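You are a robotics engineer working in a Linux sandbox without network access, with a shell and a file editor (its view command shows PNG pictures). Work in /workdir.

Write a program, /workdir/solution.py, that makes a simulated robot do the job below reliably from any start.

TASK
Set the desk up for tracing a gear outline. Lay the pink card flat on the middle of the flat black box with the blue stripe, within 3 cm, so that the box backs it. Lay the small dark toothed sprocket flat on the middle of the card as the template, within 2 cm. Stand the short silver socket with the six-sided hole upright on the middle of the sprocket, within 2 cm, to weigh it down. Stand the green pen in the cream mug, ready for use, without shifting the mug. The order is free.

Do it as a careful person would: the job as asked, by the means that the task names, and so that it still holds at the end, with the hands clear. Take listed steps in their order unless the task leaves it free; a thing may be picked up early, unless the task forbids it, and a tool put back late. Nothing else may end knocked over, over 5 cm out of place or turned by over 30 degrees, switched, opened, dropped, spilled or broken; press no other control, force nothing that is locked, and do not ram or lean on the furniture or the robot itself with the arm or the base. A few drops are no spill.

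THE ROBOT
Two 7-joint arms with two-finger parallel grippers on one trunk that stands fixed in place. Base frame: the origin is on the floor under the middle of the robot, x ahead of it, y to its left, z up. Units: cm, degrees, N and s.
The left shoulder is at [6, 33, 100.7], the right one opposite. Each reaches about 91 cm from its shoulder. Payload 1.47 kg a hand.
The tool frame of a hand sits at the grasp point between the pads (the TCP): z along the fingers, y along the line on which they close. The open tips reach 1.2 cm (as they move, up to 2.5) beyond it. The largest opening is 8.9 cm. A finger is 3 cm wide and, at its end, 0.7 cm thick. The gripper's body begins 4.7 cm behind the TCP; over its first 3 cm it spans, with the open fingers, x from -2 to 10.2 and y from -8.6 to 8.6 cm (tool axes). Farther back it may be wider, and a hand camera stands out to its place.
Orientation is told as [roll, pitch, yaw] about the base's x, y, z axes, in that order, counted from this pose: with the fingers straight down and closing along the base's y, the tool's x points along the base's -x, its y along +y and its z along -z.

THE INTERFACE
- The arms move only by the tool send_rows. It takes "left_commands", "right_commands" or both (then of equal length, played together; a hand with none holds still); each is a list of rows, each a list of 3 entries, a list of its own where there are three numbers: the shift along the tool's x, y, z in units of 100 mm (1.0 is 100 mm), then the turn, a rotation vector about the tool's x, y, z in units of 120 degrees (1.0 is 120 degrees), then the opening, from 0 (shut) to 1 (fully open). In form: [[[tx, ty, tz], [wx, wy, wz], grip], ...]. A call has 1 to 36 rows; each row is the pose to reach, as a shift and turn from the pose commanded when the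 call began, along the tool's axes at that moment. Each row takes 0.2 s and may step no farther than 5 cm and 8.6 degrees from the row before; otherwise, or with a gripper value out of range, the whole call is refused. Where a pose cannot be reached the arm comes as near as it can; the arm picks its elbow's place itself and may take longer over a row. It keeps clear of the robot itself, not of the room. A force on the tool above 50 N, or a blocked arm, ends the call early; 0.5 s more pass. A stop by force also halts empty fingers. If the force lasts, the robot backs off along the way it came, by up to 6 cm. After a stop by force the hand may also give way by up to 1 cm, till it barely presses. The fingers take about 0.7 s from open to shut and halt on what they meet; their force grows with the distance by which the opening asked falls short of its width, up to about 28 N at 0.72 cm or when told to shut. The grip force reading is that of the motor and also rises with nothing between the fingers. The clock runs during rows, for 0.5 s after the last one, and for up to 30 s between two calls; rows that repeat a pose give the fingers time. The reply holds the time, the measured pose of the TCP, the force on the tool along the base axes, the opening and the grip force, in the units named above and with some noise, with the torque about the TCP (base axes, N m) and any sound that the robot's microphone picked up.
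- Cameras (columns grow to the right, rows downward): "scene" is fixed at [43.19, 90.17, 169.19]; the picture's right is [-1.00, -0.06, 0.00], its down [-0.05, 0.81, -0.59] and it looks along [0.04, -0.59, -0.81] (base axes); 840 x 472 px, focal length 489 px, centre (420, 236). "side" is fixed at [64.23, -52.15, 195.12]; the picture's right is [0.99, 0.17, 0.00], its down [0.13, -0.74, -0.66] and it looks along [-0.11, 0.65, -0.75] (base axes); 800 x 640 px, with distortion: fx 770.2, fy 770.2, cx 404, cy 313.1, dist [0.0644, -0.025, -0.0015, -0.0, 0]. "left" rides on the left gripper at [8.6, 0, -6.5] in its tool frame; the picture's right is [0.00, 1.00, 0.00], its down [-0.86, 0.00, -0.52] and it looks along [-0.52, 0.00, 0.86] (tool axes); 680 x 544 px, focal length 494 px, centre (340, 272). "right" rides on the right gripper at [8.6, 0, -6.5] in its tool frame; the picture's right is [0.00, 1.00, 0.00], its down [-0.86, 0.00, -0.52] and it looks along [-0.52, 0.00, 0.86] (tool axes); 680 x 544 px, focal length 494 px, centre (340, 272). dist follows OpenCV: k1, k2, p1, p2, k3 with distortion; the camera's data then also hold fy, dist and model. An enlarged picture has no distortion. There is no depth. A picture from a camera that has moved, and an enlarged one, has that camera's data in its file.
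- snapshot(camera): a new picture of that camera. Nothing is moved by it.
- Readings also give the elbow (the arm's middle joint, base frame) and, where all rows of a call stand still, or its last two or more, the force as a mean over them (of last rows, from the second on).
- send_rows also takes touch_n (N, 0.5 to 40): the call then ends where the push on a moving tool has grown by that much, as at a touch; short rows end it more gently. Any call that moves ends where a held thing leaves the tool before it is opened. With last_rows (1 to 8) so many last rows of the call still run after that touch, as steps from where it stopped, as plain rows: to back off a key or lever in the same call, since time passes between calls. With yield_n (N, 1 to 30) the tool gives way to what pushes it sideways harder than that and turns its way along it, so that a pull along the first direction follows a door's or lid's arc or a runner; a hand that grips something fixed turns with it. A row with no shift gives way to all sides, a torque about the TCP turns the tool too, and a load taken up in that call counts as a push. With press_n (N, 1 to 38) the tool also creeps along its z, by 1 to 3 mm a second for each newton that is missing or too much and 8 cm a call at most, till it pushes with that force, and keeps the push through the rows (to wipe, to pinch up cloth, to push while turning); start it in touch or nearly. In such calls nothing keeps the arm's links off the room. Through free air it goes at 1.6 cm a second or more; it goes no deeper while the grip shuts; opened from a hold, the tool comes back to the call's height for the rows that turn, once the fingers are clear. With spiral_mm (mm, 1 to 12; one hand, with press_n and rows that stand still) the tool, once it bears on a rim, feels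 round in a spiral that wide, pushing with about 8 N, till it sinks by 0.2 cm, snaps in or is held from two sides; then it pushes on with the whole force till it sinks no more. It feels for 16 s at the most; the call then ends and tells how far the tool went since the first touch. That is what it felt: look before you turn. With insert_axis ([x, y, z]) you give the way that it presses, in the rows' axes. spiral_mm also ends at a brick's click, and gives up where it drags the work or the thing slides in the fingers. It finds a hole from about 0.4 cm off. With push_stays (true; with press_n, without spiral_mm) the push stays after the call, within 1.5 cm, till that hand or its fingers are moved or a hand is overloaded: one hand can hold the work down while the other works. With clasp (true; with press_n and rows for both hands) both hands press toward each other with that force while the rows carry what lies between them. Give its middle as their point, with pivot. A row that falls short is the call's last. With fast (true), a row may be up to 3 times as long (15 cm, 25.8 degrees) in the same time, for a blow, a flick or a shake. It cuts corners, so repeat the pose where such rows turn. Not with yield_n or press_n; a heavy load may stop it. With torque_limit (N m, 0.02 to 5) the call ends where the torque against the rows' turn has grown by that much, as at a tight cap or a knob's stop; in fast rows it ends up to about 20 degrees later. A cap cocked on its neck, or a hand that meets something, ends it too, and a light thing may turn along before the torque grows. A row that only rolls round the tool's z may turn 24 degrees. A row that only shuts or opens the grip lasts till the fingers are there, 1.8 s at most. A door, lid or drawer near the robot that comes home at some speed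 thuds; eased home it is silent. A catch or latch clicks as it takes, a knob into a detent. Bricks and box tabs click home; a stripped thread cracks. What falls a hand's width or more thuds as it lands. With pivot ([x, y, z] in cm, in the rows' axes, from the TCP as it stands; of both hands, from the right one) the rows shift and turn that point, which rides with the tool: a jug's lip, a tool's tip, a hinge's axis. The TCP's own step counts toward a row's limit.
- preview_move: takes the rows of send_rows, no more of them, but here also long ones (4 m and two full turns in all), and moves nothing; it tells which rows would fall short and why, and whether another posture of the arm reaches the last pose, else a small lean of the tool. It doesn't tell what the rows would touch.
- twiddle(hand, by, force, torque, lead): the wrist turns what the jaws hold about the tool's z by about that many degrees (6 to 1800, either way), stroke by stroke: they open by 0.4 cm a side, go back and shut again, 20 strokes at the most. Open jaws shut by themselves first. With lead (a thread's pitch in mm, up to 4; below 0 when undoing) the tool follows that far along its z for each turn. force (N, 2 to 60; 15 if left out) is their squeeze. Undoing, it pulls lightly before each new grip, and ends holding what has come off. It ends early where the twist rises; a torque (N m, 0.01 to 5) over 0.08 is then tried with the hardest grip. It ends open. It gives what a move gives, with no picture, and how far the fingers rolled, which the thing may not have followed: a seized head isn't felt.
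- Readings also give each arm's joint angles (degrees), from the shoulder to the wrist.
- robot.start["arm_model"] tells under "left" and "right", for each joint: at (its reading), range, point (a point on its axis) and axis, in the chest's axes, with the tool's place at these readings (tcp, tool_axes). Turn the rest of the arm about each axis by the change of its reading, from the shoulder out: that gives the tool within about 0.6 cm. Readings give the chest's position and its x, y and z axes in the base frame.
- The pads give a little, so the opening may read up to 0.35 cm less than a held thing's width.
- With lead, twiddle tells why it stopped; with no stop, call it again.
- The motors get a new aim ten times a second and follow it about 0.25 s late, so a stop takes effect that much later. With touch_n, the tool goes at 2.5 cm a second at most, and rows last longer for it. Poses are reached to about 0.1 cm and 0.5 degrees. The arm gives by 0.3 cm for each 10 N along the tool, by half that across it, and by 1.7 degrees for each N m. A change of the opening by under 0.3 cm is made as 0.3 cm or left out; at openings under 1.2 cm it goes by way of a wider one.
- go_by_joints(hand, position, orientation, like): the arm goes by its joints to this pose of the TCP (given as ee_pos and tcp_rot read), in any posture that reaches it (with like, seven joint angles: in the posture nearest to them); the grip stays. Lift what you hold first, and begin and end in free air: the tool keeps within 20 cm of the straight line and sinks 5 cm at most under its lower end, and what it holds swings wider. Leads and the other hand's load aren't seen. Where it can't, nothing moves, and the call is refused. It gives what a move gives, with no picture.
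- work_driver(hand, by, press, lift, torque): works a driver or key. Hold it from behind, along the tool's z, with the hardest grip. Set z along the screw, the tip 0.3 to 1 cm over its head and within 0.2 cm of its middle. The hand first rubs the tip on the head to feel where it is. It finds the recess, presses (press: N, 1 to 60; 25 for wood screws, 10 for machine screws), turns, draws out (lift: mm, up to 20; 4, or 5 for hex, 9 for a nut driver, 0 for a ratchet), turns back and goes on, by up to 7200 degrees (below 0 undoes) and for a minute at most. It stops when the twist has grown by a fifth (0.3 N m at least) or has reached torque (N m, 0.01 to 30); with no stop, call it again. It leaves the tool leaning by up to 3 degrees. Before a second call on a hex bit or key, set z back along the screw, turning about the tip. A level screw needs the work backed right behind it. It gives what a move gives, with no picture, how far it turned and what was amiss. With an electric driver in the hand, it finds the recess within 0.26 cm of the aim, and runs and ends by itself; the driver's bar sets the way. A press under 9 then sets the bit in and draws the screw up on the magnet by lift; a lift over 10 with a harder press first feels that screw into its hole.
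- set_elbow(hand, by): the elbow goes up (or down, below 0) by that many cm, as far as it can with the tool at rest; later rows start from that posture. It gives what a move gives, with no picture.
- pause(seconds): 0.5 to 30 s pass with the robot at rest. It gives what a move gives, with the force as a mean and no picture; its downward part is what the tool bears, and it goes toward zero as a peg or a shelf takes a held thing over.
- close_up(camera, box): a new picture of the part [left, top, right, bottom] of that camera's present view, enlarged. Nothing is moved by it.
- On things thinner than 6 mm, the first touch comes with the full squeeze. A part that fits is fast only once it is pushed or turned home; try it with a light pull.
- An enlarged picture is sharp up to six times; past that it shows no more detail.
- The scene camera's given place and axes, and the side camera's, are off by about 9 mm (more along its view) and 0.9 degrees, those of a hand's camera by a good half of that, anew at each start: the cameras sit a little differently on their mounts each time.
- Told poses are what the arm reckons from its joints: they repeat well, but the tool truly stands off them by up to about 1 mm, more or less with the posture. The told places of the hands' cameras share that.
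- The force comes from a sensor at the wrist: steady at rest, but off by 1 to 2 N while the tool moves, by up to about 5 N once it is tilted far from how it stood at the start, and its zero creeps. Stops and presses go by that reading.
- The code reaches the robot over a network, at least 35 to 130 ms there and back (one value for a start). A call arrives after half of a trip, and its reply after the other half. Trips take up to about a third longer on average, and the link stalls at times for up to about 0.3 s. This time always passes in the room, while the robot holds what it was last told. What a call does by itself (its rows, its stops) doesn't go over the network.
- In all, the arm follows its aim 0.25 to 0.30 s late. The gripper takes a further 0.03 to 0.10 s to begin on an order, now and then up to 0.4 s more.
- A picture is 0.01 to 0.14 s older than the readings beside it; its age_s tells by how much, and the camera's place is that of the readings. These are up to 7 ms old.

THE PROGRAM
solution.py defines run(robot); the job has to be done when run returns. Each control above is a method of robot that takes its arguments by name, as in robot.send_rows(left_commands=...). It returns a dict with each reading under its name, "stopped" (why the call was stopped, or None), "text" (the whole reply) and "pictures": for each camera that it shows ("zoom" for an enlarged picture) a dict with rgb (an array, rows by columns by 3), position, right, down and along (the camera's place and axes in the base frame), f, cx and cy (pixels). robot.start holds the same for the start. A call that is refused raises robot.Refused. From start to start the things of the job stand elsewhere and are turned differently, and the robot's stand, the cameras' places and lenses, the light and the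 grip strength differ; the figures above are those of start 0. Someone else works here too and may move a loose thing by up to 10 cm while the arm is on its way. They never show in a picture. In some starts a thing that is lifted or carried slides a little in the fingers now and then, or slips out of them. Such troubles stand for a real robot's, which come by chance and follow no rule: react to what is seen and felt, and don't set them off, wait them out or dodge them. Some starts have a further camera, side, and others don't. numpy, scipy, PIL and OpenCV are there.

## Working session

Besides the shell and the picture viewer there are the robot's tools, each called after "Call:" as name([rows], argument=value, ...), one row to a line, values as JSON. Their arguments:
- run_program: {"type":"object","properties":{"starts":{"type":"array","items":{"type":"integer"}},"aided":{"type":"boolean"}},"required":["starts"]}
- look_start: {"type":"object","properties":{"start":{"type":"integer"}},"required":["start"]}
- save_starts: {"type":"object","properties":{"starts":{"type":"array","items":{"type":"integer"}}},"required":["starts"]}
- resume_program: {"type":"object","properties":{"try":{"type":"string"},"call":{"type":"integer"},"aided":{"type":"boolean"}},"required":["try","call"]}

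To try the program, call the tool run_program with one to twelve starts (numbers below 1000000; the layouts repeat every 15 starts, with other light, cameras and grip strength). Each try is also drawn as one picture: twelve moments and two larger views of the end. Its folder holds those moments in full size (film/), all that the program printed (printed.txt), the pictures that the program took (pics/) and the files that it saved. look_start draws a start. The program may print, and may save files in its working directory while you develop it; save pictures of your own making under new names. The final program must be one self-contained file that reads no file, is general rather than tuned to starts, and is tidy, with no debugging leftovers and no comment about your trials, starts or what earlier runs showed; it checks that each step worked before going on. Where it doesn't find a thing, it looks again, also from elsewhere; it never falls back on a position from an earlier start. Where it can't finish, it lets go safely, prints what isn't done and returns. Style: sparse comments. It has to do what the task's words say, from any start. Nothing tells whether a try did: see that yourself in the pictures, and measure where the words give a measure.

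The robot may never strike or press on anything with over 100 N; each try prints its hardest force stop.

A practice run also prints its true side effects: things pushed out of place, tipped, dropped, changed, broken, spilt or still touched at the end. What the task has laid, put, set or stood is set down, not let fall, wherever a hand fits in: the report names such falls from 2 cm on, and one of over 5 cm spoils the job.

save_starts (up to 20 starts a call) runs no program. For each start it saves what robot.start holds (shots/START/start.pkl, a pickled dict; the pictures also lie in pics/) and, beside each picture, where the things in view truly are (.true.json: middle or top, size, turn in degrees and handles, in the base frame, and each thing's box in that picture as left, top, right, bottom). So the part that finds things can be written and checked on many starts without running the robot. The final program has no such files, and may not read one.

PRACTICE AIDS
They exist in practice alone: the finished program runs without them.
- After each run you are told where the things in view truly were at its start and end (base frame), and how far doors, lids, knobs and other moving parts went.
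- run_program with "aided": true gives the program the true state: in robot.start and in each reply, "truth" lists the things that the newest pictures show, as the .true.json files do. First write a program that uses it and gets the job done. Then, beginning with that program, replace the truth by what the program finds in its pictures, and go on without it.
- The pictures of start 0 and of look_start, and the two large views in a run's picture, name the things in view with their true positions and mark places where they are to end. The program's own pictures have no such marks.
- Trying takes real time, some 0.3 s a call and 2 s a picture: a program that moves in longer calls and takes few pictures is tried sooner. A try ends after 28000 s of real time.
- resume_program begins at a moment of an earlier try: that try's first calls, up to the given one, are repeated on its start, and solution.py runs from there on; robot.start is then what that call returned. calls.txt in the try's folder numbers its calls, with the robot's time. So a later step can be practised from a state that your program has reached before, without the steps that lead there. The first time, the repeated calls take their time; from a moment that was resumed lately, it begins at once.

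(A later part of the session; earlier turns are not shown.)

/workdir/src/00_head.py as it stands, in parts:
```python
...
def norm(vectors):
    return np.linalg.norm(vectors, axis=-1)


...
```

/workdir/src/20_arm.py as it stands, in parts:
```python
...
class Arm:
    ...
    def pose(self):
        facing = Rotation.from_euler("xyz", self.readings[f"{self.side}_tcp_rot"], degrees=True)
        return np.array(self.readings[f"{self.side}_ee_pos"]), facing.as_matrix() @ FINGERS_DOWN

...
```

```bash
cd /workdir && cat > t15.py <<'EOF'
import glob,re,numpy as np,sys
from scipy.spatial.transform import Rotation as Rot
np.set_printoptions(precision=1,suppress=True)
FD=np.diag([-1.,1,-1])
for f in sorted(glob.glob('runs/%s/log.txt'%(sys.argv[1] if len(sys.argv)>1 else '*'))):
    truth={}; held=None; pose={}; out=[]
    for l in open(f):
        m=re.match(r'(\d+) t\S+ (\S+) (\w+) .*?(\[[-\d., ]+\]) (\[[-\d., ]+\]) F .* op (\S+) (\S+) q',l)
        if m:
            p=np.array(eval(m[4])); R=Rot.from_euler('xyz',eval(m[5]),degrees=True).as_matrix()@FD; op,ff=float(m[6]),float(m[7]); pose[m[3]]=p,R
            if not held and ff>12 and op>.15 and truth:
                k=min(truth,key=lambda k:np.linalg.norm(truth[k]-p)); held=(k,m[3],R.T@(truth[k]-p),m[1])
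            elif held and held[1]==m[3] and (ff<5 or op<.14): held=None
        m=re.match(r'(\d+) snapshot (\w+) (.*)',l)
        if m:
            for part in m[3].split(' | '):
                t=re.match(r'(\w+) (\[[^]]*\])',part)
                if t and t[1] in('card','pen','socket','sprocket'):
                    truth[t[1]]=np.array(eval(t[2]))
                    if held and held[0]==t[1]:
                        p,R=pose[held[1]]; out.append('%s@%s %s'%(t[1],m[1],R.T@(truth[t[1]]-p)-held[2]))
    if out: print(f[5:-8],' | '.join(out))
EOF
python3 t15.py
```

```text
010_start0 pen@38 [0.1 0.3 0. ]
010_start9 pen@38 [-0.1  0.  -0. ]
011_start0 pen@36 [ 0.1  0.3 -0.1] | pen@40 [ 0.   0.3 -0.1] | card@73 [ 0.  -0.1 -0. ] | card@75 [ 0.  -0.1  0. ] | card@78 [-0. -0. -0.] | card@79 [-0. -0. -0.] | card@81 [-0. -0. -0.]
013_start0 pen@37 [0.1 0.4 0. ] | card@87 [-0.  -0.1 -0.1] | card@89 [-0.  -0.1 -0.1] | card@91 [-0.  -0.1 -0. ] | card@93 [-0.  -0.1 -0. ] | card@95 [-0.1 -0.1  0.1] | card@97 [-0.  0. -0.] | card@99 [-0.1 -0.1 -0. ] | card@101 [-0.1 -0.1 -0. ]
013_start1 pen@45 [-0.1  0.3 -0. ] | card@72 [-0.1  0.   0.1] | sprocket@96 [-0.  -0.2  0. ]
013_start13 pen@36 [-0.  -0.1 -0.1] | card@79 [-0.1 -0.1  0. ] | sprocket@125 [-0.1 -0.2 -0. ] | socket@146 [ 0.1  0.2 -0.1]
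013_start4 pen@55 [0.  0.2 0.1] | card@112 [ 0.3 -0.1  0.2] | sprocket@143 [-0.   0.1  0. ]
014_start0 pen@37 [-0.   0.3 -0. ] | card@75 [-0.  0.  0.] | sprocket@98 [ 0.  -0.1 -0.1] | socket@118 [ 0.  -0.1 -0.1]
014_start1 pen@45 [ 0.   0.3 -0.4] | card@72 [-0.2 -0.2  0.3] | sprocket@97 [-0. -0.  0.] | socket@143 [ 0.1  0.1 -0. ]
014_start2 pen@71 [-0.1 -0.2 -0. ] | card@108 [ 0.  -0.  -0.1] | card@110 [ 0.  -0.1 -0. ]
014_start3 pen@50 [-0.1  0.2 -0. ] | card@95 [0.2 0.  0.6] | sprocket@142 [ 0.1  0.1 -0. ] | sprocket@144 [ 0.   0.1 -0.1] | socket@165 [-0.   0.1  0. ]
014_start4 pen@47 [ 0.   0.1 -0. ] | card@88 [ 0.1 -0.1 -0. ] | sprocket@111 [-0.1  0.2  0. ] | socket@152 [-0.  0. -0.]
015_start3 sprocket@11 [ 0.  -0.1  0. ] | sprocket@14 [-0.  -0.1  0. ] | sprocket@28 [ 0.1 -0.1  0. ] | sprocket@31 [ 0.1 -0.1 -0. ] | sprocket@34 [ 0.1 -0.1 -0. ] | sprocket@37 [0.  0.2 0. ] | sprocket@51 [ 0.1 -0.1 -0. ] | sprocket@54 [-0.   0.2 -0. ] | sprocket@68 [0. 0. 0.] | sprocket@71 [ 0.1 -0.1  0. ] | sprocket@74 [ 0.  -0.1  0.1] | sprocket@77 [ 0.1 -0.1  0.4] | sprocket@91 [ 0.   0.1 -0.1] | sprocket@94 [ 0. -0. -0.] | sprocket@97 [-0.1  0.4  0.4] | sprocket@111 [ 0. -0.  0.] | sprocket@114 [ 0. -0. -0.]
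016_start3 sprocket@11 [-0.  -0.1 -0.1] | sprocket@13 [-0.1 -0.  -0.1] | sprocket@15 [-0.1 -0.  -0.1] | sprocket@17 [-0.1 -0.  -0.1] | sprocket@19 [-0.1 -0.  -0.1] | sprocket@21 [-0.1 -0.  -0.1] | sprocket@23 [-0.1 -0.  -0.1] | sprocket@35 [ 0. -0.  0.] | sprocket@36 [ 0. -0.  0.] | sprocket@38 [ 0. -0.  0.] | sprocket@39 [ 0. -0.  0.] | sprocket@41 [ 0.  -0.1  0. ] | sprocket@42 [ 0.1 -0.2  0. ] | sprocket@44 [ 0. -0.  0.] | sprocket@45 [ 0. -0.  0.] | sprocket@47 [-0. -0.  0.] | sprocket@48 [-0. -0.  0.] | sprocket@50 [-0.  -0.1 -0. ] | sprocket@51 [-0.  -0.1 -0. ] | sprocket@53 [-0.   0.   0.1] | sprocket@54 [-0.   0.   0.1] | sprocket@67 [ 0.  -0.1 -0. ] | sprocket@69 [ 0.  -0.1 -0. ] | sprocket@71 [ 0.  -0.1 -0. ] | sprocket@73 [ 0.  -0.1 -0. ] | sprocket@75 [ 0.  -0.1 -0. ] | sprocket@77 [ 0.  -0.1 -0. ] | sprocket@79 [ 0.  -0.1 -0. ] | sprocket@91 [ 0.1 -0.1 -0. ] | sprocket@93 [ 0.  -0.1  0. ] | sprocket@95 [ 0.1 -0.1 -0. ] | sprocket@97 [ 0.1 -0.1  0. ] | sprocket@110 [-0.  -0.1 -0.1] | sprocket@112 [-0.1 -0.  -0. ] | sprocket@114 [-0.  -0.1 -0. ] | sprocket@116 [-0.  -0.1 -0.1] | sprocket@118 [-0.1 -0.1  0. ] | sprocket@120 [-0.1 -0.1  0.1]
017_start0 sprocket@32 [-0.  -0.1  0. ] | sprocket@34 [-0.1 -0.1  0. ] | sprocket@36 [-0.1  0.   0.1] | sprocket@38 [-0.1 -0.1 -0. ] | sprocket@40 [-0. -0. -0.] | sprocket@42 [-0.1 -0.  -0. ] | sprocket@55 [ 0.1 -0.  -0. ] | sprocket@57 [-0.  -0.  -0.1] | sprocket@59 [ 0. -0.  0.] | sprocket@61 [0. 0. 0.] | sprocket@63 [-0. -0.  0.] | sprocket@65 [ 0. -0. -0.] | sprocket@78 [-0. -0. -0.] | sprocket@80 [0. 0. 0.] | sprocket@82 [-0. -0.  0.] | sprocket@84 [-0.  -0.1  0. ] | sprocket@86 [0.1 0.  0. ] | sprocket@88 [0. 0. 0.] | sprocket@101 [-0.   0.1  0. ] | sprocket@103 [-0.1  0.   0. ] | sprocket@105 [-0.  0.  0.] | sprocket@107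 [0. 0. 0.] | sprocket@109 [-0.   0.1 -0. ] | sprocket@111 [ 0.   0.1 -0. ]
017_start1 sprocket@33 [ 0.1 -0.  -0. ] | sprocket@35 [ 0. -0.  0.] | sprocket@37 [-0. -0.  0.] | sprocket@39 [-0. -0.  0.] | sprocket@41 [ 0.  0. -0.] | sprocket@43 [ 0. -0.  0.] | sprocket@56 [-0.1 -0.  -0. ] | sprocket@58 [ 0. -0. -0.] | sprocket@60 [ 0.  -0.   0.1] | sprocket@62 [-0. -0. -0.] | sprocket@64 [-0.1 -0.   0.1] | sprocket@66 [-0.  -0.1  0. ] | sprocket@79 [-0.  0.  0.] | sprocket@81 [-0. -0.  0.] | sprocket@83 [-0.  0.  0.] | sprocket@85 [0. 0. 0.] | sprocket@87 [-0.  0.  0.] | sprocket@89 [ 0.  0. -0.] | sprocket@102 [-0.1 -0.  -0.1] | sprocket@104 [-0.   0.   0.1] | sprocket@106 [ 0.  -0.   0.1] | sprocket@108 [-0. -0.  0.]
017_start4 sprocket@33 [ 0.  0. -0.] | sprocket@35 [-0.1  0.   0. ] | sprocket@37 [-0.   0.1  0.1] | sprocket@39 [-0.1  0.  -0. ] | sprocket@41 [0. 0. 0.] | sprocket@43 [-0.  0.  0.] | sprocket@56 [0. 0. 0.] | sprocket@58 [ 0.1  0.  -0. ] | sprocket@60 [ 0.  0. -0.] | sprocket@62 [ 0.1  0.  -0. ] | sprocket@64 [0.2 0.  0. ] | sprocket@66 [0.1 0.  0.1] | sprocket@79 [-0.  0.  0.] | sprocket@81 [-0.  0.  0.] | sprocket@83 [-0.   0.1 -0. ] | sprocket@85 [-0.  0.  0.] | sprocket@87 [ 0.  -0.   0.1] | sprocket@89 [-0.   0.   0.1] | sprocket@102 [ 0.  -0.2 -0. ] | sprocket@104 [-0.  -0.1  0.1] | sprocket@106 [-0.  -0.1  0.2] | sprocket@108 [ 0.  -0.1  0.1] | sprocket@110 [-0.  -0.   0.2] | sprocket@112 [-0.  -0.1  0.1]
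020_start13 card@77 [ 0.1  0.  -0. ] | sprocket@123 [0.  0.1 0. ]
020_start2 card@52 [ 0.  -0.1 -0. ] | sprocket@98 [0.1 0.  0.6]
021_start3 pen@38 [ 0.   0.2 -0. ] | card@132 [0.1 0.  0.2] | sprocket@187 [ 0.1 -0.1  0.1] | socket@214 [-0.   0.1  0. ]
021_start5 pen@54 [-0.1  0.1 -0.1] | card@155 [ 0.  -0.1 -0. ] | sprocket@195 [-0. -0.  0.] | socket@220 [-0.  -0.2  0. ]
021_start6 card@50 [0.  0.1 0. ] | sprocket@92 [-0.1 -0.2  0. ] | socket@125 [-0.  -0.1 -0.2]
021_start7 pen@42 [ 0.   0.2 -0.2] | card@114 [-0.1 -0.   0.1] | sprocket@273 [ 0.1 -0.1  0.4] | socket@300 [ 0. -0.  0.]
021_start8 pen@39 [ 0.1 -0.3  0. ] | card@70 [ 0.3 -0.1  0.7] | sprocket@121 [ 0.  -0.1 -0. ] | socket@169 [-0.1 -0.1 -0.1]
021_start9 pen@37 [-0.   0.3 -0.3] | card@75 [-0.1 -0.1  0.2] | sprocket@132 [ 0.1 -0.1 -0. ] | socket@159 [-0.  -0.1 -0. ]
022_start14 pen@38 [0.1 0.1 0.1]
022_start6 pen@52 [ 0.1 -0.1  0. ] | card@83 [-0.   0.  -0.1] | sprocket@145 [-0.1 -0.1 -0.1] | socket@190 [ 0.1 -0.1 -0. ]
022_start7 pen@42 [ 0.1  0.3 -0. ]
```

```bash
cd /workdir && wc -l src/*.py && cat src/00_head.py src/10_model.py
```

```text
  149 src/00_head.py
  160 src/10_model.py
  303 src/20_arm.py
  174 src/30_camera.py
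  240 src/40_find.py
  148 src/50_look.py
   95 src/55_slide.py
  192 src/60_work.py
  155 src/70_flat.py
  144 src/80_job.py
 1760 total
"""Set a desk up for tracing a gear: card on box, sprocket on card, socket on sprocket, pen in mug.

Lengths are in cm and angles in degrees, in the robot's base frame unless said otherwise.
"""
import heapq
import itertools
from collections import Counter
from dataclasses import dataclass, replace

import cv2
import numpy as np
from scipy import ndimage, optimize
from scipy.spatial import cKDTree
from scipy.spatial.transform import Rotation

X, Y, Z = np.eye(3)
FINGERS_DOWN = np.diag([-1.0, 1.0, -1.0])
FULL_OPENING = 8.87
CAMERA_MOUNT = np.array([8.6, 0.0, -6.5])
CAMERA_SLANT = 31.0

# Length (along the thing's yaw), width and height. The pen's yaw points at its tip.
SIZES = {
    "box": (30.0, 14.0, 4.0),
    "card": (12.7, 7.6, 0.2),
    "sprocket": (7.3, 7.3, 0.6),
    "socket": (4.2, 4.2, 3.6),
    "pen": (14.2, 1.0, 1.0),
    "mug": (7.8, 7.8, 9.5),
}
ROUND = ("sprocket", "socket", "mug")


class Setback(Exception):
    """A step did not work; it may be tried again."""


# ---------------------------------------------------------------- geometry

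def turn(axis, degrees):
    return Rotation.from_rotvec(np.radians(degrees) * np.asarray(axis, float)).as_matrix()


def aim(heading, lean=0.0, roll=0.0):
    """Tool axes: fingers down, leaning towards the heading, the camera on the far side from it."""
    return turn(Z, heading) @ turn(Y, -lean) @ FINGERS_DOWN @ turn(Z, roll)


def along(degrees):
    angle = np.radians(degrees)
    return np.stack([np.cos(angle), np.sin(angle), np.zeros_like(angle)], -1)


def bearing(vector):
    return float(np.degrees(np.arctan2(vector[1], vector[0])))


def wrap(degrees, period=360.0):
    return (degrees + period / 2) % period - period / 2


def norm(vectors):
    return np.linalg.norm(vectors, axis=-1)


def apart(a, b):
    return float(norm(a[:2] - b[:2]))


def angle_between(axes, other):
    return float(np.degrees(Rotation.from_matrix(axes.T @ other).magnitude()))


def backed(pose, distance):
    return pose[0] - pose[1][:, 2] * distance, pose[1]


def raised(pose, height):
    return pose[0] + Z * height, pose[1]


def between(start, end, stride, swing):
    """Poses from just after start up to end, at most stride cm and swing degrees apart."""
    (p, axes), (q, end_axes) = start, end
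    spin = Rotation.from_matrix(axes.T @ end_axes).as_rotvec(degrees=True)
    count = max(1, int(np.ceil(max(norm(q - p) / stride, norm(spin) / swing))))
    return [(p + (q - p) * t, axes @ turn(spin, t)) for t in np.arange(1, count + 1) / count]


def box_distance(offsets, half):
    beyond = np.abs(offsets) - half
    return norm(np.maximum(beyond, 0)) + np.minimum(beyond.max(-1), 0)


@dataclass
class Thing:
    name: str
    foot: np.ndarray
    yaw: float = 0.0
    score: float = 1.0

    @property
    def size(self):
        return np.array(SIZES[self.name])

    @property
    def top(self):
        return self.foot + Z * self.size[2]

    @property
    def middle(self):
        return self.foot + Z * self.size[2] / 2

    def place(self, local):
        return self.foot + np.asarray(local, float) @ turn(Z, self.yaw).T

    def local(self, points):
        return (points - self.foot) @ turn(Z, self.yaw)

    def outline(self, grow=0.0, count=32):
        half = self.size[:2] / 2 + grow
        ring = along(np.arange(count) * 360.0 / count)
        if self.name not in ROUND:
            ring /= np.abs(ring).max(1, keepdims=True)
        return self.place(ring * [*half, 0.0])

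    def covers(self, points, grow=0.0):
        level = points * [1, 1, 0] + Z * self.middle[2]
        return self.distance(level) <= grow if grow >= 0 else \
            box_distance(self.local(points)[..., :2], self.size[:2] / 2) <= grow

    def distance(self, points):
        offsets, half = self.local(points) - Z * self.size[2] / 2, self.size / 2
        if self.name not in ROUND:
            return box_distance(offsets, half)
        return box_distance(np.stack([norm(offsets[..., :2]), offsets[..., 2]], -1), half[1:])

    def spheres(self):
        """Rows of x, y, z and radius that roughly fill the thing."""
        length, width, height = self.size
        if self.name == "socket":
            return np.array([[*self.middle, 2.3]])
        if self.name == "pen":
            points = self.place(np.outer(np.linspace(-0.47, 0.47, 7), X * length))
        else:
            points = self.outline(-height / 2, 16)
        return np.column_stack([points + Z * height / 2, np.full(len(points), height / 2)])


# ---------------------------------------------------------------- the robot's shape and kinematics

def tip_reach(opening):
    return float(np.interp(opening, [0, 1.8, 3.6, 5.3, 7.1, 8.9], [2.55, 2.58, 2.5, 2.3, 1.9, 1.27]))


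def finger_spheres(opening):
    reach, pad = tip_reach(opening), opening / 2
    return np.array([[x, side * (pad + out), reach - back, radius]
                     for side in (1, -1) for x in (-1.05, 0, 1.05)
                     for out, back, radius in ((0.35, 0.45, 0.45), (0.7, 1.9, 0.65))])


def hand_spheres(opening):
    reach, pad = tip_reach(opening), opening / 2
    elbow_y, elbow_z = (np.interp(opening, [0, 2.7, 8.9], v) for v in ([4.4, 5.5, 7.7], [-4.4, -4.8, -6.8]))
    paired = [[0, pad + 0.9, reach - 3.9, 1.3], [0, (pad + elbow_y) / 2 + 0.4, (reach + elbow_z) / 2 - 2.2, 1.0],
              [0, elbow_y, elbow_z, 1.0], [0, 2.6, -7.0, 3.0], [0, 1.8, -12.0, 3.8]]
    single = [[-4.2, 0, -9.4, 2.0], [-4.2, 0, -11.2, 2.0], [9.5, 0, -8.2, 2.2], [6.0, 0, -11.0, 1.3],
              [0, 0, -17.0, 4.6], [0, 0, -21.5, 4.3], [0, 0, -26.0, 4.3]]
    return np.vstack([paired, np.array(paired) * [1, -1, 1, 1], single])


def carried(spheres, tcp, axes):
    """Spheres given in the tool frame, placed for each of several tool poses."""
    centres = tcp[:, None] + np.einsum("nij,sj->nsi", axes, spheres[:, :3])
    return np.concatenate([centres, np.broadcast_to(spheres[:, 3:], (*centres.shape[:2], 1))], -1)


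def held_spheres(thing, pose):
    spheres = thing.spheres()
    return np.column_stack([(spheres[:, :3] - pose[0]) @ pose[1], spheres[:, 3]])


def sphere_gap(a, b):
    return (norm(a[..., :, None, :3] - b[..., None, :, :3]) - a[..., :, None, 3] - b[..., None, :, 3]).min((-1, -2))


def trunk_distance(points):
    """Distance to the plate that carries the arms and to the mast on it."""
    plate = box_distance(points - [2.0, 0.0, 37.0], np.array([15.5, 47.0, 37.0]))
    return np.minimum(plate, norm(points[..., :2] - [-10.0, 0.0]) - 3.0)


class Chain:
    def __init__(self, start, side):
        model = start["arm_model"][side]
        origin, chest = np.array(start["chest position"]), np.array(start["chest axes"])
        self.zero = np.array(model["at"])
        self.points = origin + np.array(model["point"]) @ chest
        self.axes = np.array(model["axis"]) @ chest
        self.axes /= norm(self.axes)[:, None]
        self.tcp = origin + np.array(model["tcp"]) @ chest
        self.tool = Rotation.from_matrix((np.array(model["tool_axes"]) @ chest).T).as_matrix()
        self.low, self.high = np.array(model["range"]).T + [[4.0], [-4.0]]
        # Neither stretched straight nor folded on itself.
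        self.low[3], self.high[3], self.high[5] = 34.0, 166.0, 150.0
        self.shoulder = self.points[0]
        self.column = np.array([[*self.shoulder - Z * drop, radius]
                                for drop, radius in ((0, 9.5), (8, 7.0), (15, 6.0), (22, 6.5))])

    def forward(self, joints):
        joints = np.atleast_2d(joints)
        spin, shift = np.tile(np.eye(3), (len(joints), 1, 1)), np.zeros((len(joints), 3))
        points, axes = np.empty((2, len(joints), 7, 3))
        for i, angle in enumerate(np.radians(joints - self.zero).T[:, :, None, None]):
            points[:, i], axes[:, i] = spin @ self.points[i] + shift, spin @ self.axes[i]
            cross = np.cross(np.eye(3), self.axes[i])
            spin = spin @ (np.eye(3) + np.sin(angle) * cross + (1 - np.cos(angle)) * (cross @ cross))
            shift = points[:, i] - spin @ self.points[i]
        return spin @ self.tcp + shift, spin @ self.tool, points, axes

    def solve(self, joints, tcp, tool, rounds=8):
        """Least-motion postures near the given ones that reach the poses, and which of them do."""
        joints, miss = np.array(joints, float), np.zeros(len(joints))
        live = np.arange(len(joints))
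        for _ in range(rounds):
            at, facing, points, axes = self.forward(joints[live])
            twist = Rotation.from_matrix(tool[live] @ facing.transpose(0, 2, 1), ).as_rotvec()
            error = np.hstack([tcp[live] - at, 20 * twist])
            miss[live] = norm(error)
            slopes = np.concatenate([np.cross(axes, at[:, None] - points), 20 * axes], -1)
            stiff = slopes.transpose(0, 2, 1) @ slopes + np.eye(6) * (0.5 + miss[live, None, None])
            step = np.degrees(slopes @ np.linalg.solve(stiff, error[..., None]))[..., 0]
            joints[live] += step * np.minimum(1, 25 / (np.abs(step).max(1, keepdims=True) + 1e-9))
            joints[:, 1::2] = np.clip(joints[:, 1::2], self.low[1::2], self.high[1::2])
            live = live[miss[live] > 0.03]
            if not len(live):
                break
        return joints, miss < 0.06

    def seeds(self, tcp, tool):
        """Elbow-up postures from which to search for each pose: (poses, seeds, 7)."""
        wrist = tcp - 24 * tool[:, :, 2] - self.shoulder
        swing = np.degrees(np.arctan2(wrist[:, 1], wrist[:, 0])) * self.axes[0, 2]
        far = norm(wrist[:, :2])
        seeds = []
        for swivel, roll in itertools.product((-35, 0, 35), (-80, 0, 80)):
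            seed = np.zeros((len(tcp), 7))
            seed[:, 0] = swing - swivel * self.axes[0, 2]
            seed[:, 1] = np.interp(far, [15, 70], [-15, 60]) + abs(swivel) / 2
            seed[:, 2:6] = swivel, 0, roll, 70
            seed[:, 3] = np.interp(far, [15, 70], [140, 55])
            facing, axes = self.forward(seed)[1::2]
            twist = Rotation.from_matrix(tool @ facing.transpose(0, 2, 1)).as_quat()
            seed[:, 6] = wrap(2 * np.degrees(np.arctan2((twist[:, :3] * axes[:, 6]).sum(1), twist[:, 3])))
            seeds.append(seed)
        return np.stack(seeds, 1)

    def links(self, points, axes, tcp, tool):
        """Spheres on the upper arm (4), forearm (4) and wrist (4)."""
        shoulder, upper, elbow, wrist = (points[:, i] for i in (0, 2, 3, 4))
        back = axes[:, 4] * np.sign(((elbow - wrist) * axes[:, 4]).sum(1, keepdims=True))
        centres = [shoulder + (upper - shoulder) * t for t in (0.35, 0.65, 0.95)] + [elbow]
        centres += [wrist + back * d for d in (31, 23, 16, 9)]
        centres += [wrist + axes[:, 5] * 4, wrist - axes[:, 5] * 4, wrist, (wrist + tcp - 24.7 * tool[:, :, 2]) / 2]
        radii = np.array([8.0, 6.5, 6.0, 9.0, 7.0, 5.5, 5.5, 6.5, 4.3, 4.3, 4.5, 4.5])
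        centres = np.stack(centres, 1)
        return np.concatenate([centres, np.broadcast_to(radii[:, None], (*centres.shape[:2], 1))], -1)


class Room:
    """What the arms must keep off. Until it is surveyed, all the space over a desk counts as taken."""

    def __init__(self):
        self.level, self.front, self.back, self.ends = 104.0, 22.0, 80.0, (-75.0, 68.0)
        self.heights = self.clutter = None
        self.things = {}
        self.pen_in_mug = False

    def distance(self, points, skip=()):
        x, y, z = np.moveaxis(points, -1, 0)
        gaps = [self.back - x, y - self.ends[0], self.ends[1] - y]
        # Cupboards and shelves hang on the wall above the desk.
        for depth, height in ((13.0, 121.0), (28.0, 147.0)):
            gaps.append(self._corner(self.back - depth - x, height - z))
        if "desk" not in skip:
            gaps.append(self._corner(self.front - x, z - self.level))
        if self.clutter is None:
            gaps.append(self._corner(52.0 - x, z - 116.0))
        else:
            gaps.append(self.clutter.query(points, distance_upper_bound=16.0)[0] - 0.5)
        for name, thing in self.things.items():
            if name not in skip:
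                gaps.append(thing.distance(points))
        if "mug" in self.things and "mug" not in skip:
            mug = self.things["mug"]
            gaps.append(norm(points - mug.place([5.2, 0, 5.5])) - 3.0)
            if self.pen_in_mug:
                gaps.append(norm(points - mug.top) - 7.5)
        return np.min(gaps, 0)

    @staticmethod
    def _corner(a, b):
        return np.hypot(np.maximum(a, 0), np.maximum(b, 0)) + np.minimum(np.maximum(a, b), 0)

    def gap(self, spheres, skip=()):
        return (self.distance(spheres[..., :3], skip) - spheres[..., 3]).min(-1)
```

```bash
cd /workdir && cat src/20_arm.py
```

```text
# ---------------------------------------------------------------- moving

JOINT_WEIGHTS = np.array([1.0, 1.0, 0.8, 0.8, 0.6, 0.6, 0.3])
WAYS_OUT = np.array([[0, 0, 4], [0, 0, 9], [0, 0, 18], [6, 0, 11], [14, 0, 14], [22, 0, 20]], float)


@dataclass
class Approach:
    """Tool poses from free air to where the work is done."""
    poses: list
    opening: float
    touches: tuple = ()
    load: np.ndarray = None
    cost: float = 0.0
    joints: np.ndarray = None


def shortest_path(nodes, passable):
    """The nodes that lead from the first to the second over passable edges, or None."""
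    lengths = norm((nodes[:, None] - nodes) * JOINT_WEIGHTS) + 15
    queue, parent = [(0.0, 0.0, 0, 0)], {}
    for _ in range(900):
        while queue and queue[0][2] in parent:
            heapq.heappop(queue)
        if not queue:
            break
        _, so_far, node, before = heapq.heappop(queue)
        if node and not passable(nodes[before], nodes[node]):
            continue
        parent[node] = before
        if node == 1:
            path = [1]
            while parent[path[0]]:
                path.insert(0, parent[path[0]])
            return list(nodes[path])
        for following in set(range(len(nodes))) - set(parent):
            total = so_far + lengths[node, following]
            heapq.heappush(queue, (total + 1.5 * lengths[following, 1] * (following != 1), total, following, node))
    return None


class Arm:
    def __init__(self, robot, side, readings, room):
        self.robot, self.side, self.readings, self.room = robot, side, readings, room
        self.chain = Chain(robot.start, side)
        self.sign = 1 if side == "left" else -1
        self.other = None
        self.grip = min(1.0, self.opening / FULL_OPENING)
        self.commanded = self.pose
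        self.held = self.load = None
        self.held_width = 0.0
        self.shunned = []
        self.random = np.random.default_rng(0)

    @property
    def pose(self):
        facing = Rotation.from_euler("xyz", self.readings[f"{self.side}_tcp_rot"], degrees=True)
        return np.array(self.readings[f"{self.side}_ee_pos"]), facing.as_matrix() @ FINGERS_DOWN

    @property
    def joints(self):
        return np.array(self.readings[f"{self.side}_joint angles"])

    @property
    def opening(self):
        return self.readings[f"{self.side}_opening"]

    @property
    def resting(self):
        return np.array([30.0 * self.sign * self.chain.axes[0, 2], -40, 0, 100, 0, 105, 0])

    @property
    def parked(self):
        return np.abs(self.joints - self.resting).max() < 8

    def spheres(self, joints=None):
        tcp, tool, points, axes = self.chain.forward(self.joints if joints is None else joints)
        hand = np.vstack([hand_spheres(FULL_OPENING), finger_spheres(self.opening)])
        return np.vstack([self.chain.column, self.chain.links(points, axes, tcp, tool)[0],
                          carried(hand, tcp, tool)[0]])

    def hand_gap(self, tcp, tool, opening, touches=(), load=None):
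        tips = finger_spheres(opening) if load is None else np.vstack([finger_spheres(opening), load])
        return np.minimum(self.room.gap(carried(hand_spheres(opening), tcp, tool), touches[:1]),
                          self.room.gap(carried(tips, tcp, tool), touches) + 0.5)

    def gap(self, joints, opening, touches=(), load=None, other=None, allowance=0.0):
        """Clearance of whole postures from the room and, with an allowance added, from the robot itself."""
        tcp, tool, points, axes = self.chain.forward(joints)
        links = self.chain.links(points, axes, tcp, tool)
        hand = carried(np.vstack([hand_spheres(opening), [0, 0, 0, opening / 2 + 2]]), tcp, tool)
        whole = np.concatenate([links, hand], 1)
        own = np.min([(trunk_distance(whole[..., :3]) - whole[..., 3]).min(1),
                      sphere_gap(whole[:, 5:], self.chain.column),
                      sphere_gap(hand, links[:, :6]) + 1.0,
                      sphere_gap(whole, self.other.spheres(other)) - 1.0], 0)
        return np.min([self.hand_gap(tcp, tool, opening, touches, load), self.room.gap(links), own + allowance], 0)

    def travel_gap(self, joints):
        return self.gap(joints, self.opening, load=self.load, allowance=2.0)

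    def rank(self, approaches, near=None):
        """The approaches that this arm can follow, each with its best posture, cheapest first."""
        near = self.joints if near is None else near
        usable = []
        for one in approaches:
            tcp, tool = (np.array(part) for part in zip(*one.poses))
            reachable = norm(tcp - 24.7 * tool[:, :, 2] - self.chain.shoulder).max() < 72.5
            if reachable and self.hand_gap(tcp, tool, one.opening, one.touches, one.load).min() > 0.4:
                usable.append(one)
        if not usable:
            return []
        tcp, tool = (np.array([[pose[i] for pose in one.poses] for one in usable]) for i in (0, 1))
        seeds = self.chain.seeds(tcp[:, -1], tool[:, -1])
        seeds = np.concatenate([seeds, np.tile(near, (len(usable), 1, 1))], 1)
        owner = np.repeat(np.arange(len(usable)), seeds.shape[1])
        joints, good = self.chain.solve(seeds.reshape(-1, 7), tcp[owner, -1], tool[owner, -1], 30)
        joints, track = wrap(joints), []
        for k in reversed(range(tcp.shape[1])):
            moved, reached = self.chain.solve(joints, tcp[owner, k], tool[owner, k], 10)
            good &= reached & (np.abs(moved - joints).max(1) < 50)
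            joints = moved
            track.append(joints)
        track = np.stack(track, 1)
        margin = np.minimum(track - self.chain.low, self.chain.high - track).min(1)
        good &= margin.min(1) > 0.5
        ranked = []
        for index in np.unique(owner[good]):
            one, rows = usable[index], np.flatnonzero(good & (owner == index))
            gap = self.gap(track[rows].reshape(-1, 7), one.opening, one.touches, one.load, self.other.resting)
            gap = gap.reshape(len(rows), -1).min(1)
            elbow = self.chain.forward(joints[rows])[2][:, 3, 2] - self.chain.shoulder[2]
            cost = (one.cost + 12 * np.exp(-gap / 1.3) + 4 * np.exp(-margin[rows] / 8).sum(1)
                    + np.maximum(0, 16 - elbow) / 6 + norm((joints[rows] - near) * JOINT_WEIGHTS) / 60)
            cost += np.abs(np.diff(track[rows], axis=1) * JOINT_WEIGHTS).max(2).sum(1) / 60
            for failed in self.shunned:
                cost += 8 * (norm((joints[rows] - failed) * JOINT_WEIGHTS) < 30)
            cost[gap < 0.4] = np.inf
            if np.isfinite(cost.min()):
                ranked.append(replace(one, cost=float(cost.min()), joints=joints[rows[cost.argmin()]]))
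        return sorted(ranked, key=lambda one: one.cost)

    def route(self, goal):
        """Postures joined by clear straight lines in joint space, found on a lazily checked roadmap."""
        ends = np.array([self.joints, goal])
        end_gaps = self.travel_gap(ends)
        end_tcps, end_tools = self.chain.forward(ends)[:2]

        def clear(joints):
            from_ends = norm((joints[:, None] - ends) * JOINT_WEIGHTS)
            needed = np.minimum(3.0, (end_gaps - 0.4 + from_ends / 12).min(1))
            fine = self.travel_gap(joints) >= needed
            if self.load is not None:
                fine &= self.chain.forward(joints)[0][:, 0] > min(self.room.front + 4, end_tcps[:, 0].min() - 0.5)
            return fine

        def passable(a, b):
            line = np.linspace(a, b, 2 + int(norm((b - a) * JOINT_WEIGHTS) / 1.5))
            return clear(line[::-6]).all() and clear(line).all()

        if passable(*ends):
            return [goal]
        which = np.repeat([0, 1], len(WAYS_OUT))
        lifted = self.chain.solve(ends[which], end_tcps[which] + np.tile(WAYS_OUT, (2, 1)), end_tools[which], 20)[0]
        for spread in (0.0, 12.0, 25.0, 45.0):
            count = 240 if spread else 0
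            a, b = (self.random.choice(half, count) for half in np.split(lifted, 2))
            nodes = a + (b - a) * self.random.random((count, 1))
            nodes += self.random.normal(0, spread, nodes.shape) * self.random.random((count, 1))
            nodes = np.clip(np.vstack([lifted, nodes]), self.chain.low, self.chain.high)
            path = shortest_path(np.vstack([ends, nodes[clear(nodes)][:120]]), passable)
            if path:
                return path
        raise Setback(f"no clear way for the {self.side} arm")

    def travel(self, goal):
        tcp, tool = (part[0] for part in self.chain.forward(goal)[:2])
        for _ in range(6):
            if np.abs(goal - self.joints).max() < 0.5 or all(self._hop(waypoint) for waypoint in self.route(goal)):
                return
            if norm(self.pose[0] - tcp) < 0.7 and angle_between(self.pose[1], tool) < 2.0:
                return
        raise Setback(f"the {self.side} arm did not arrive")

    def park(self):
        if not self.parked:
            self.travel(self.resting)

    def go(self, approach):
        self.other.park()
        self.shunned.append(approach.joints)
        self.travel(approach.joints)
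        self.shunned.pop()

    def _hop(self, goal):
        """Go in steps that are the shorter the less room there is to stray; returns whether the posture was kept."""
        start = self.joints
        line = np.linspace(start, goal, 9)
        way, tools = self.chain.forward(line)[:2]
        gap = self.travel_gap(line).min()
        size = np.abs((goal - start) * JOINT_WEIGHTS).max()
        sag = min(way[0, 2], way[-1, 2]) - way[:, 2].min()
        bulge = norm(way - np.linspace(way[0], way[-1], 9)).max()
        short = size < np.clip(10 * gap, 14, 60) and sag < 2.5 and bulge < np.clip(gap - 1.5, 0.7, 9)
        if not (short and self._by_joints(goal, way[-1], tools[-1])):
            if not short or size > 20:
                return self._hop((start + goal) / 2) and self._hop(goal)
            self.move(*zip(way[1:], tools[1:]))
        return np.abs((goal - self.joints) * JOINT_WEIGHTS).max() < 10

    def _by_joints(self, joints, tcp, tool):
        """Returns whether the robot took the move on; close to itself it only follows rows."""
        facing = Rotation.from_matrix(tool @ FINGERS_DOWN).as_euler("xyz", degrees=True)
        try:
            reply = self.robot.go_by_joints(hand=self.side, position=tcp.tolist(), orientation=facing.tolist(),
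                                            like=joints.tolist())
        except self.robot.Refused:
            return False
        stopped = self._heed(reply, (tcp, tool))
        if stopped:
            raise Setback(f"the {self.side} arm was stopped: {stopped}")
        return True

    def withdraw(self):
        """Leave a tight place by a straight move, upwards or backwards, whichever has more room."""
        pose = self.pose
        if self.travel_gap(self.joints[None])[0] > 3:
            return

        def room_towards(end):
            tcp, tool = (np.array(part) for part in zip(*between(pose, end, 1.0, 5.0)))
            return np.minimum(self.hand_gap(tcp, tool, self.opening, load=self.load), 2.0).mean()

        stopped = self.play(self.rows([max(backed(pose, 7.0), raised(pose, 7.0), key=room_towards)], 1.5))
        if stopped:
            raise Setback(f"the {self.side} arm was stopped: {stopped}")

    def _heed(self, reply, target):
        self.readings.update(reply)
        tcp, tool = self.pose
        arrived = norm(tcp - target[0]) < 0.25 and angle_between(tool, target[1]) < 1.0
        self.commanded = target if arrived and not reply["stopped"] else (tcp, tool)
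        slipped = self.opening < max(0.55 * self.held_width, self.held_width - 0.8)
        if self.held_width and (slipped or "left the tool" in (reply["stopped"] or "")):
            self.held_width = 0.0
            raise Setback(f"the {self.held[0].name} slipped")
        return reply["stopped"]

    def play(self, rows, **options):
        """Play rows of (position, axes, grip); returns why they were stopped, if they were."""
        for first in range(0, len(rows), 36):
            batch = rows[first:first + 36]
            origin, frame = self.commanded
            commands = [[(frame.T @ (tcp - origin) / 10).tolist(),
                         (Rotation.from_matrix(frame.T @ tool).as_rotvec(degrees=True) / 120).tolist(),
                         float(grip)] for tcp, tool, grip in batch]
            try:
                reply = self.robot.send_rows(**{f"{self.side}_commands": commands}, **options)
            except self.robot.Refused as refusal:
                raise Setback(f"the {self.side} arm refused a move: {refusal}")
            self.grip = batch[-1][2]
            stopped = self._heed(reply, batch[-1][:2])
            if stopped:
                return stopped
        return None

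    def rows(self, poses, stride=3.0, swing=6.0, opening=None):
        steps = [step for a, b in zip([self.commanded, *poses], poses) for step in between(a, b, stride, swing)]
        last = self.grip if opening is None else min(1.0, opening / FULL_OPENING)
        return [(*step, grip) for step, grip in zip(steps, np.linspace(self.grip, last, len(steps) + 1)[1:])]

    def move(self, *poses, stride=3.0, opening=None):
        stopped = self.play(self.rows(poses, stride, opening=opening))
        if stopped:
            raise Setback(f"the {self.side} arm was stopped: {stopped}")
        if norm(self.pose[0] - poses[-1][0]) > 0.7:
            raise Setback(f"the {self.side} arm fell short")

    def feel(self, pose, force=2.5, stride=0.4):
        """Go slowly towards the pose; returns whether something was touched on the way."""
        stopped = self.play(self.rows([pose], stride, 2.0), touch_n=force)
        if stopped and "force" not in stopped:
            raise Setback(f"the {self.side} arm was stopped: {stopped}")
        return bool(stopped)

    def set_opening(self, opening):
        grip = min(1.0, opening / FULL_OPENING)
        if abs(grip - self.grip) > 0.01:
            self.play([(*self.commanded, grip)])

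    def shut(self):
        self.play([(*self.commanded, 0.0)])
        self.play([(*self.commanded, 0.0)] * 2)

    def take(self, thing, grip):
        self.held, self.load, self.held_width = (thing, grip), held_spheres(thing, grip), self.opening

    def release(self, opening, steps=6):
        self.held, self.load, self.held_width = None, None, 0.0
        grips = np.linspace(self.opening + 0.4, opening, steps) / FULL_OPENING
        self.play([(*self.commanded, min(grip, 1.0)) for grip in grips])
```

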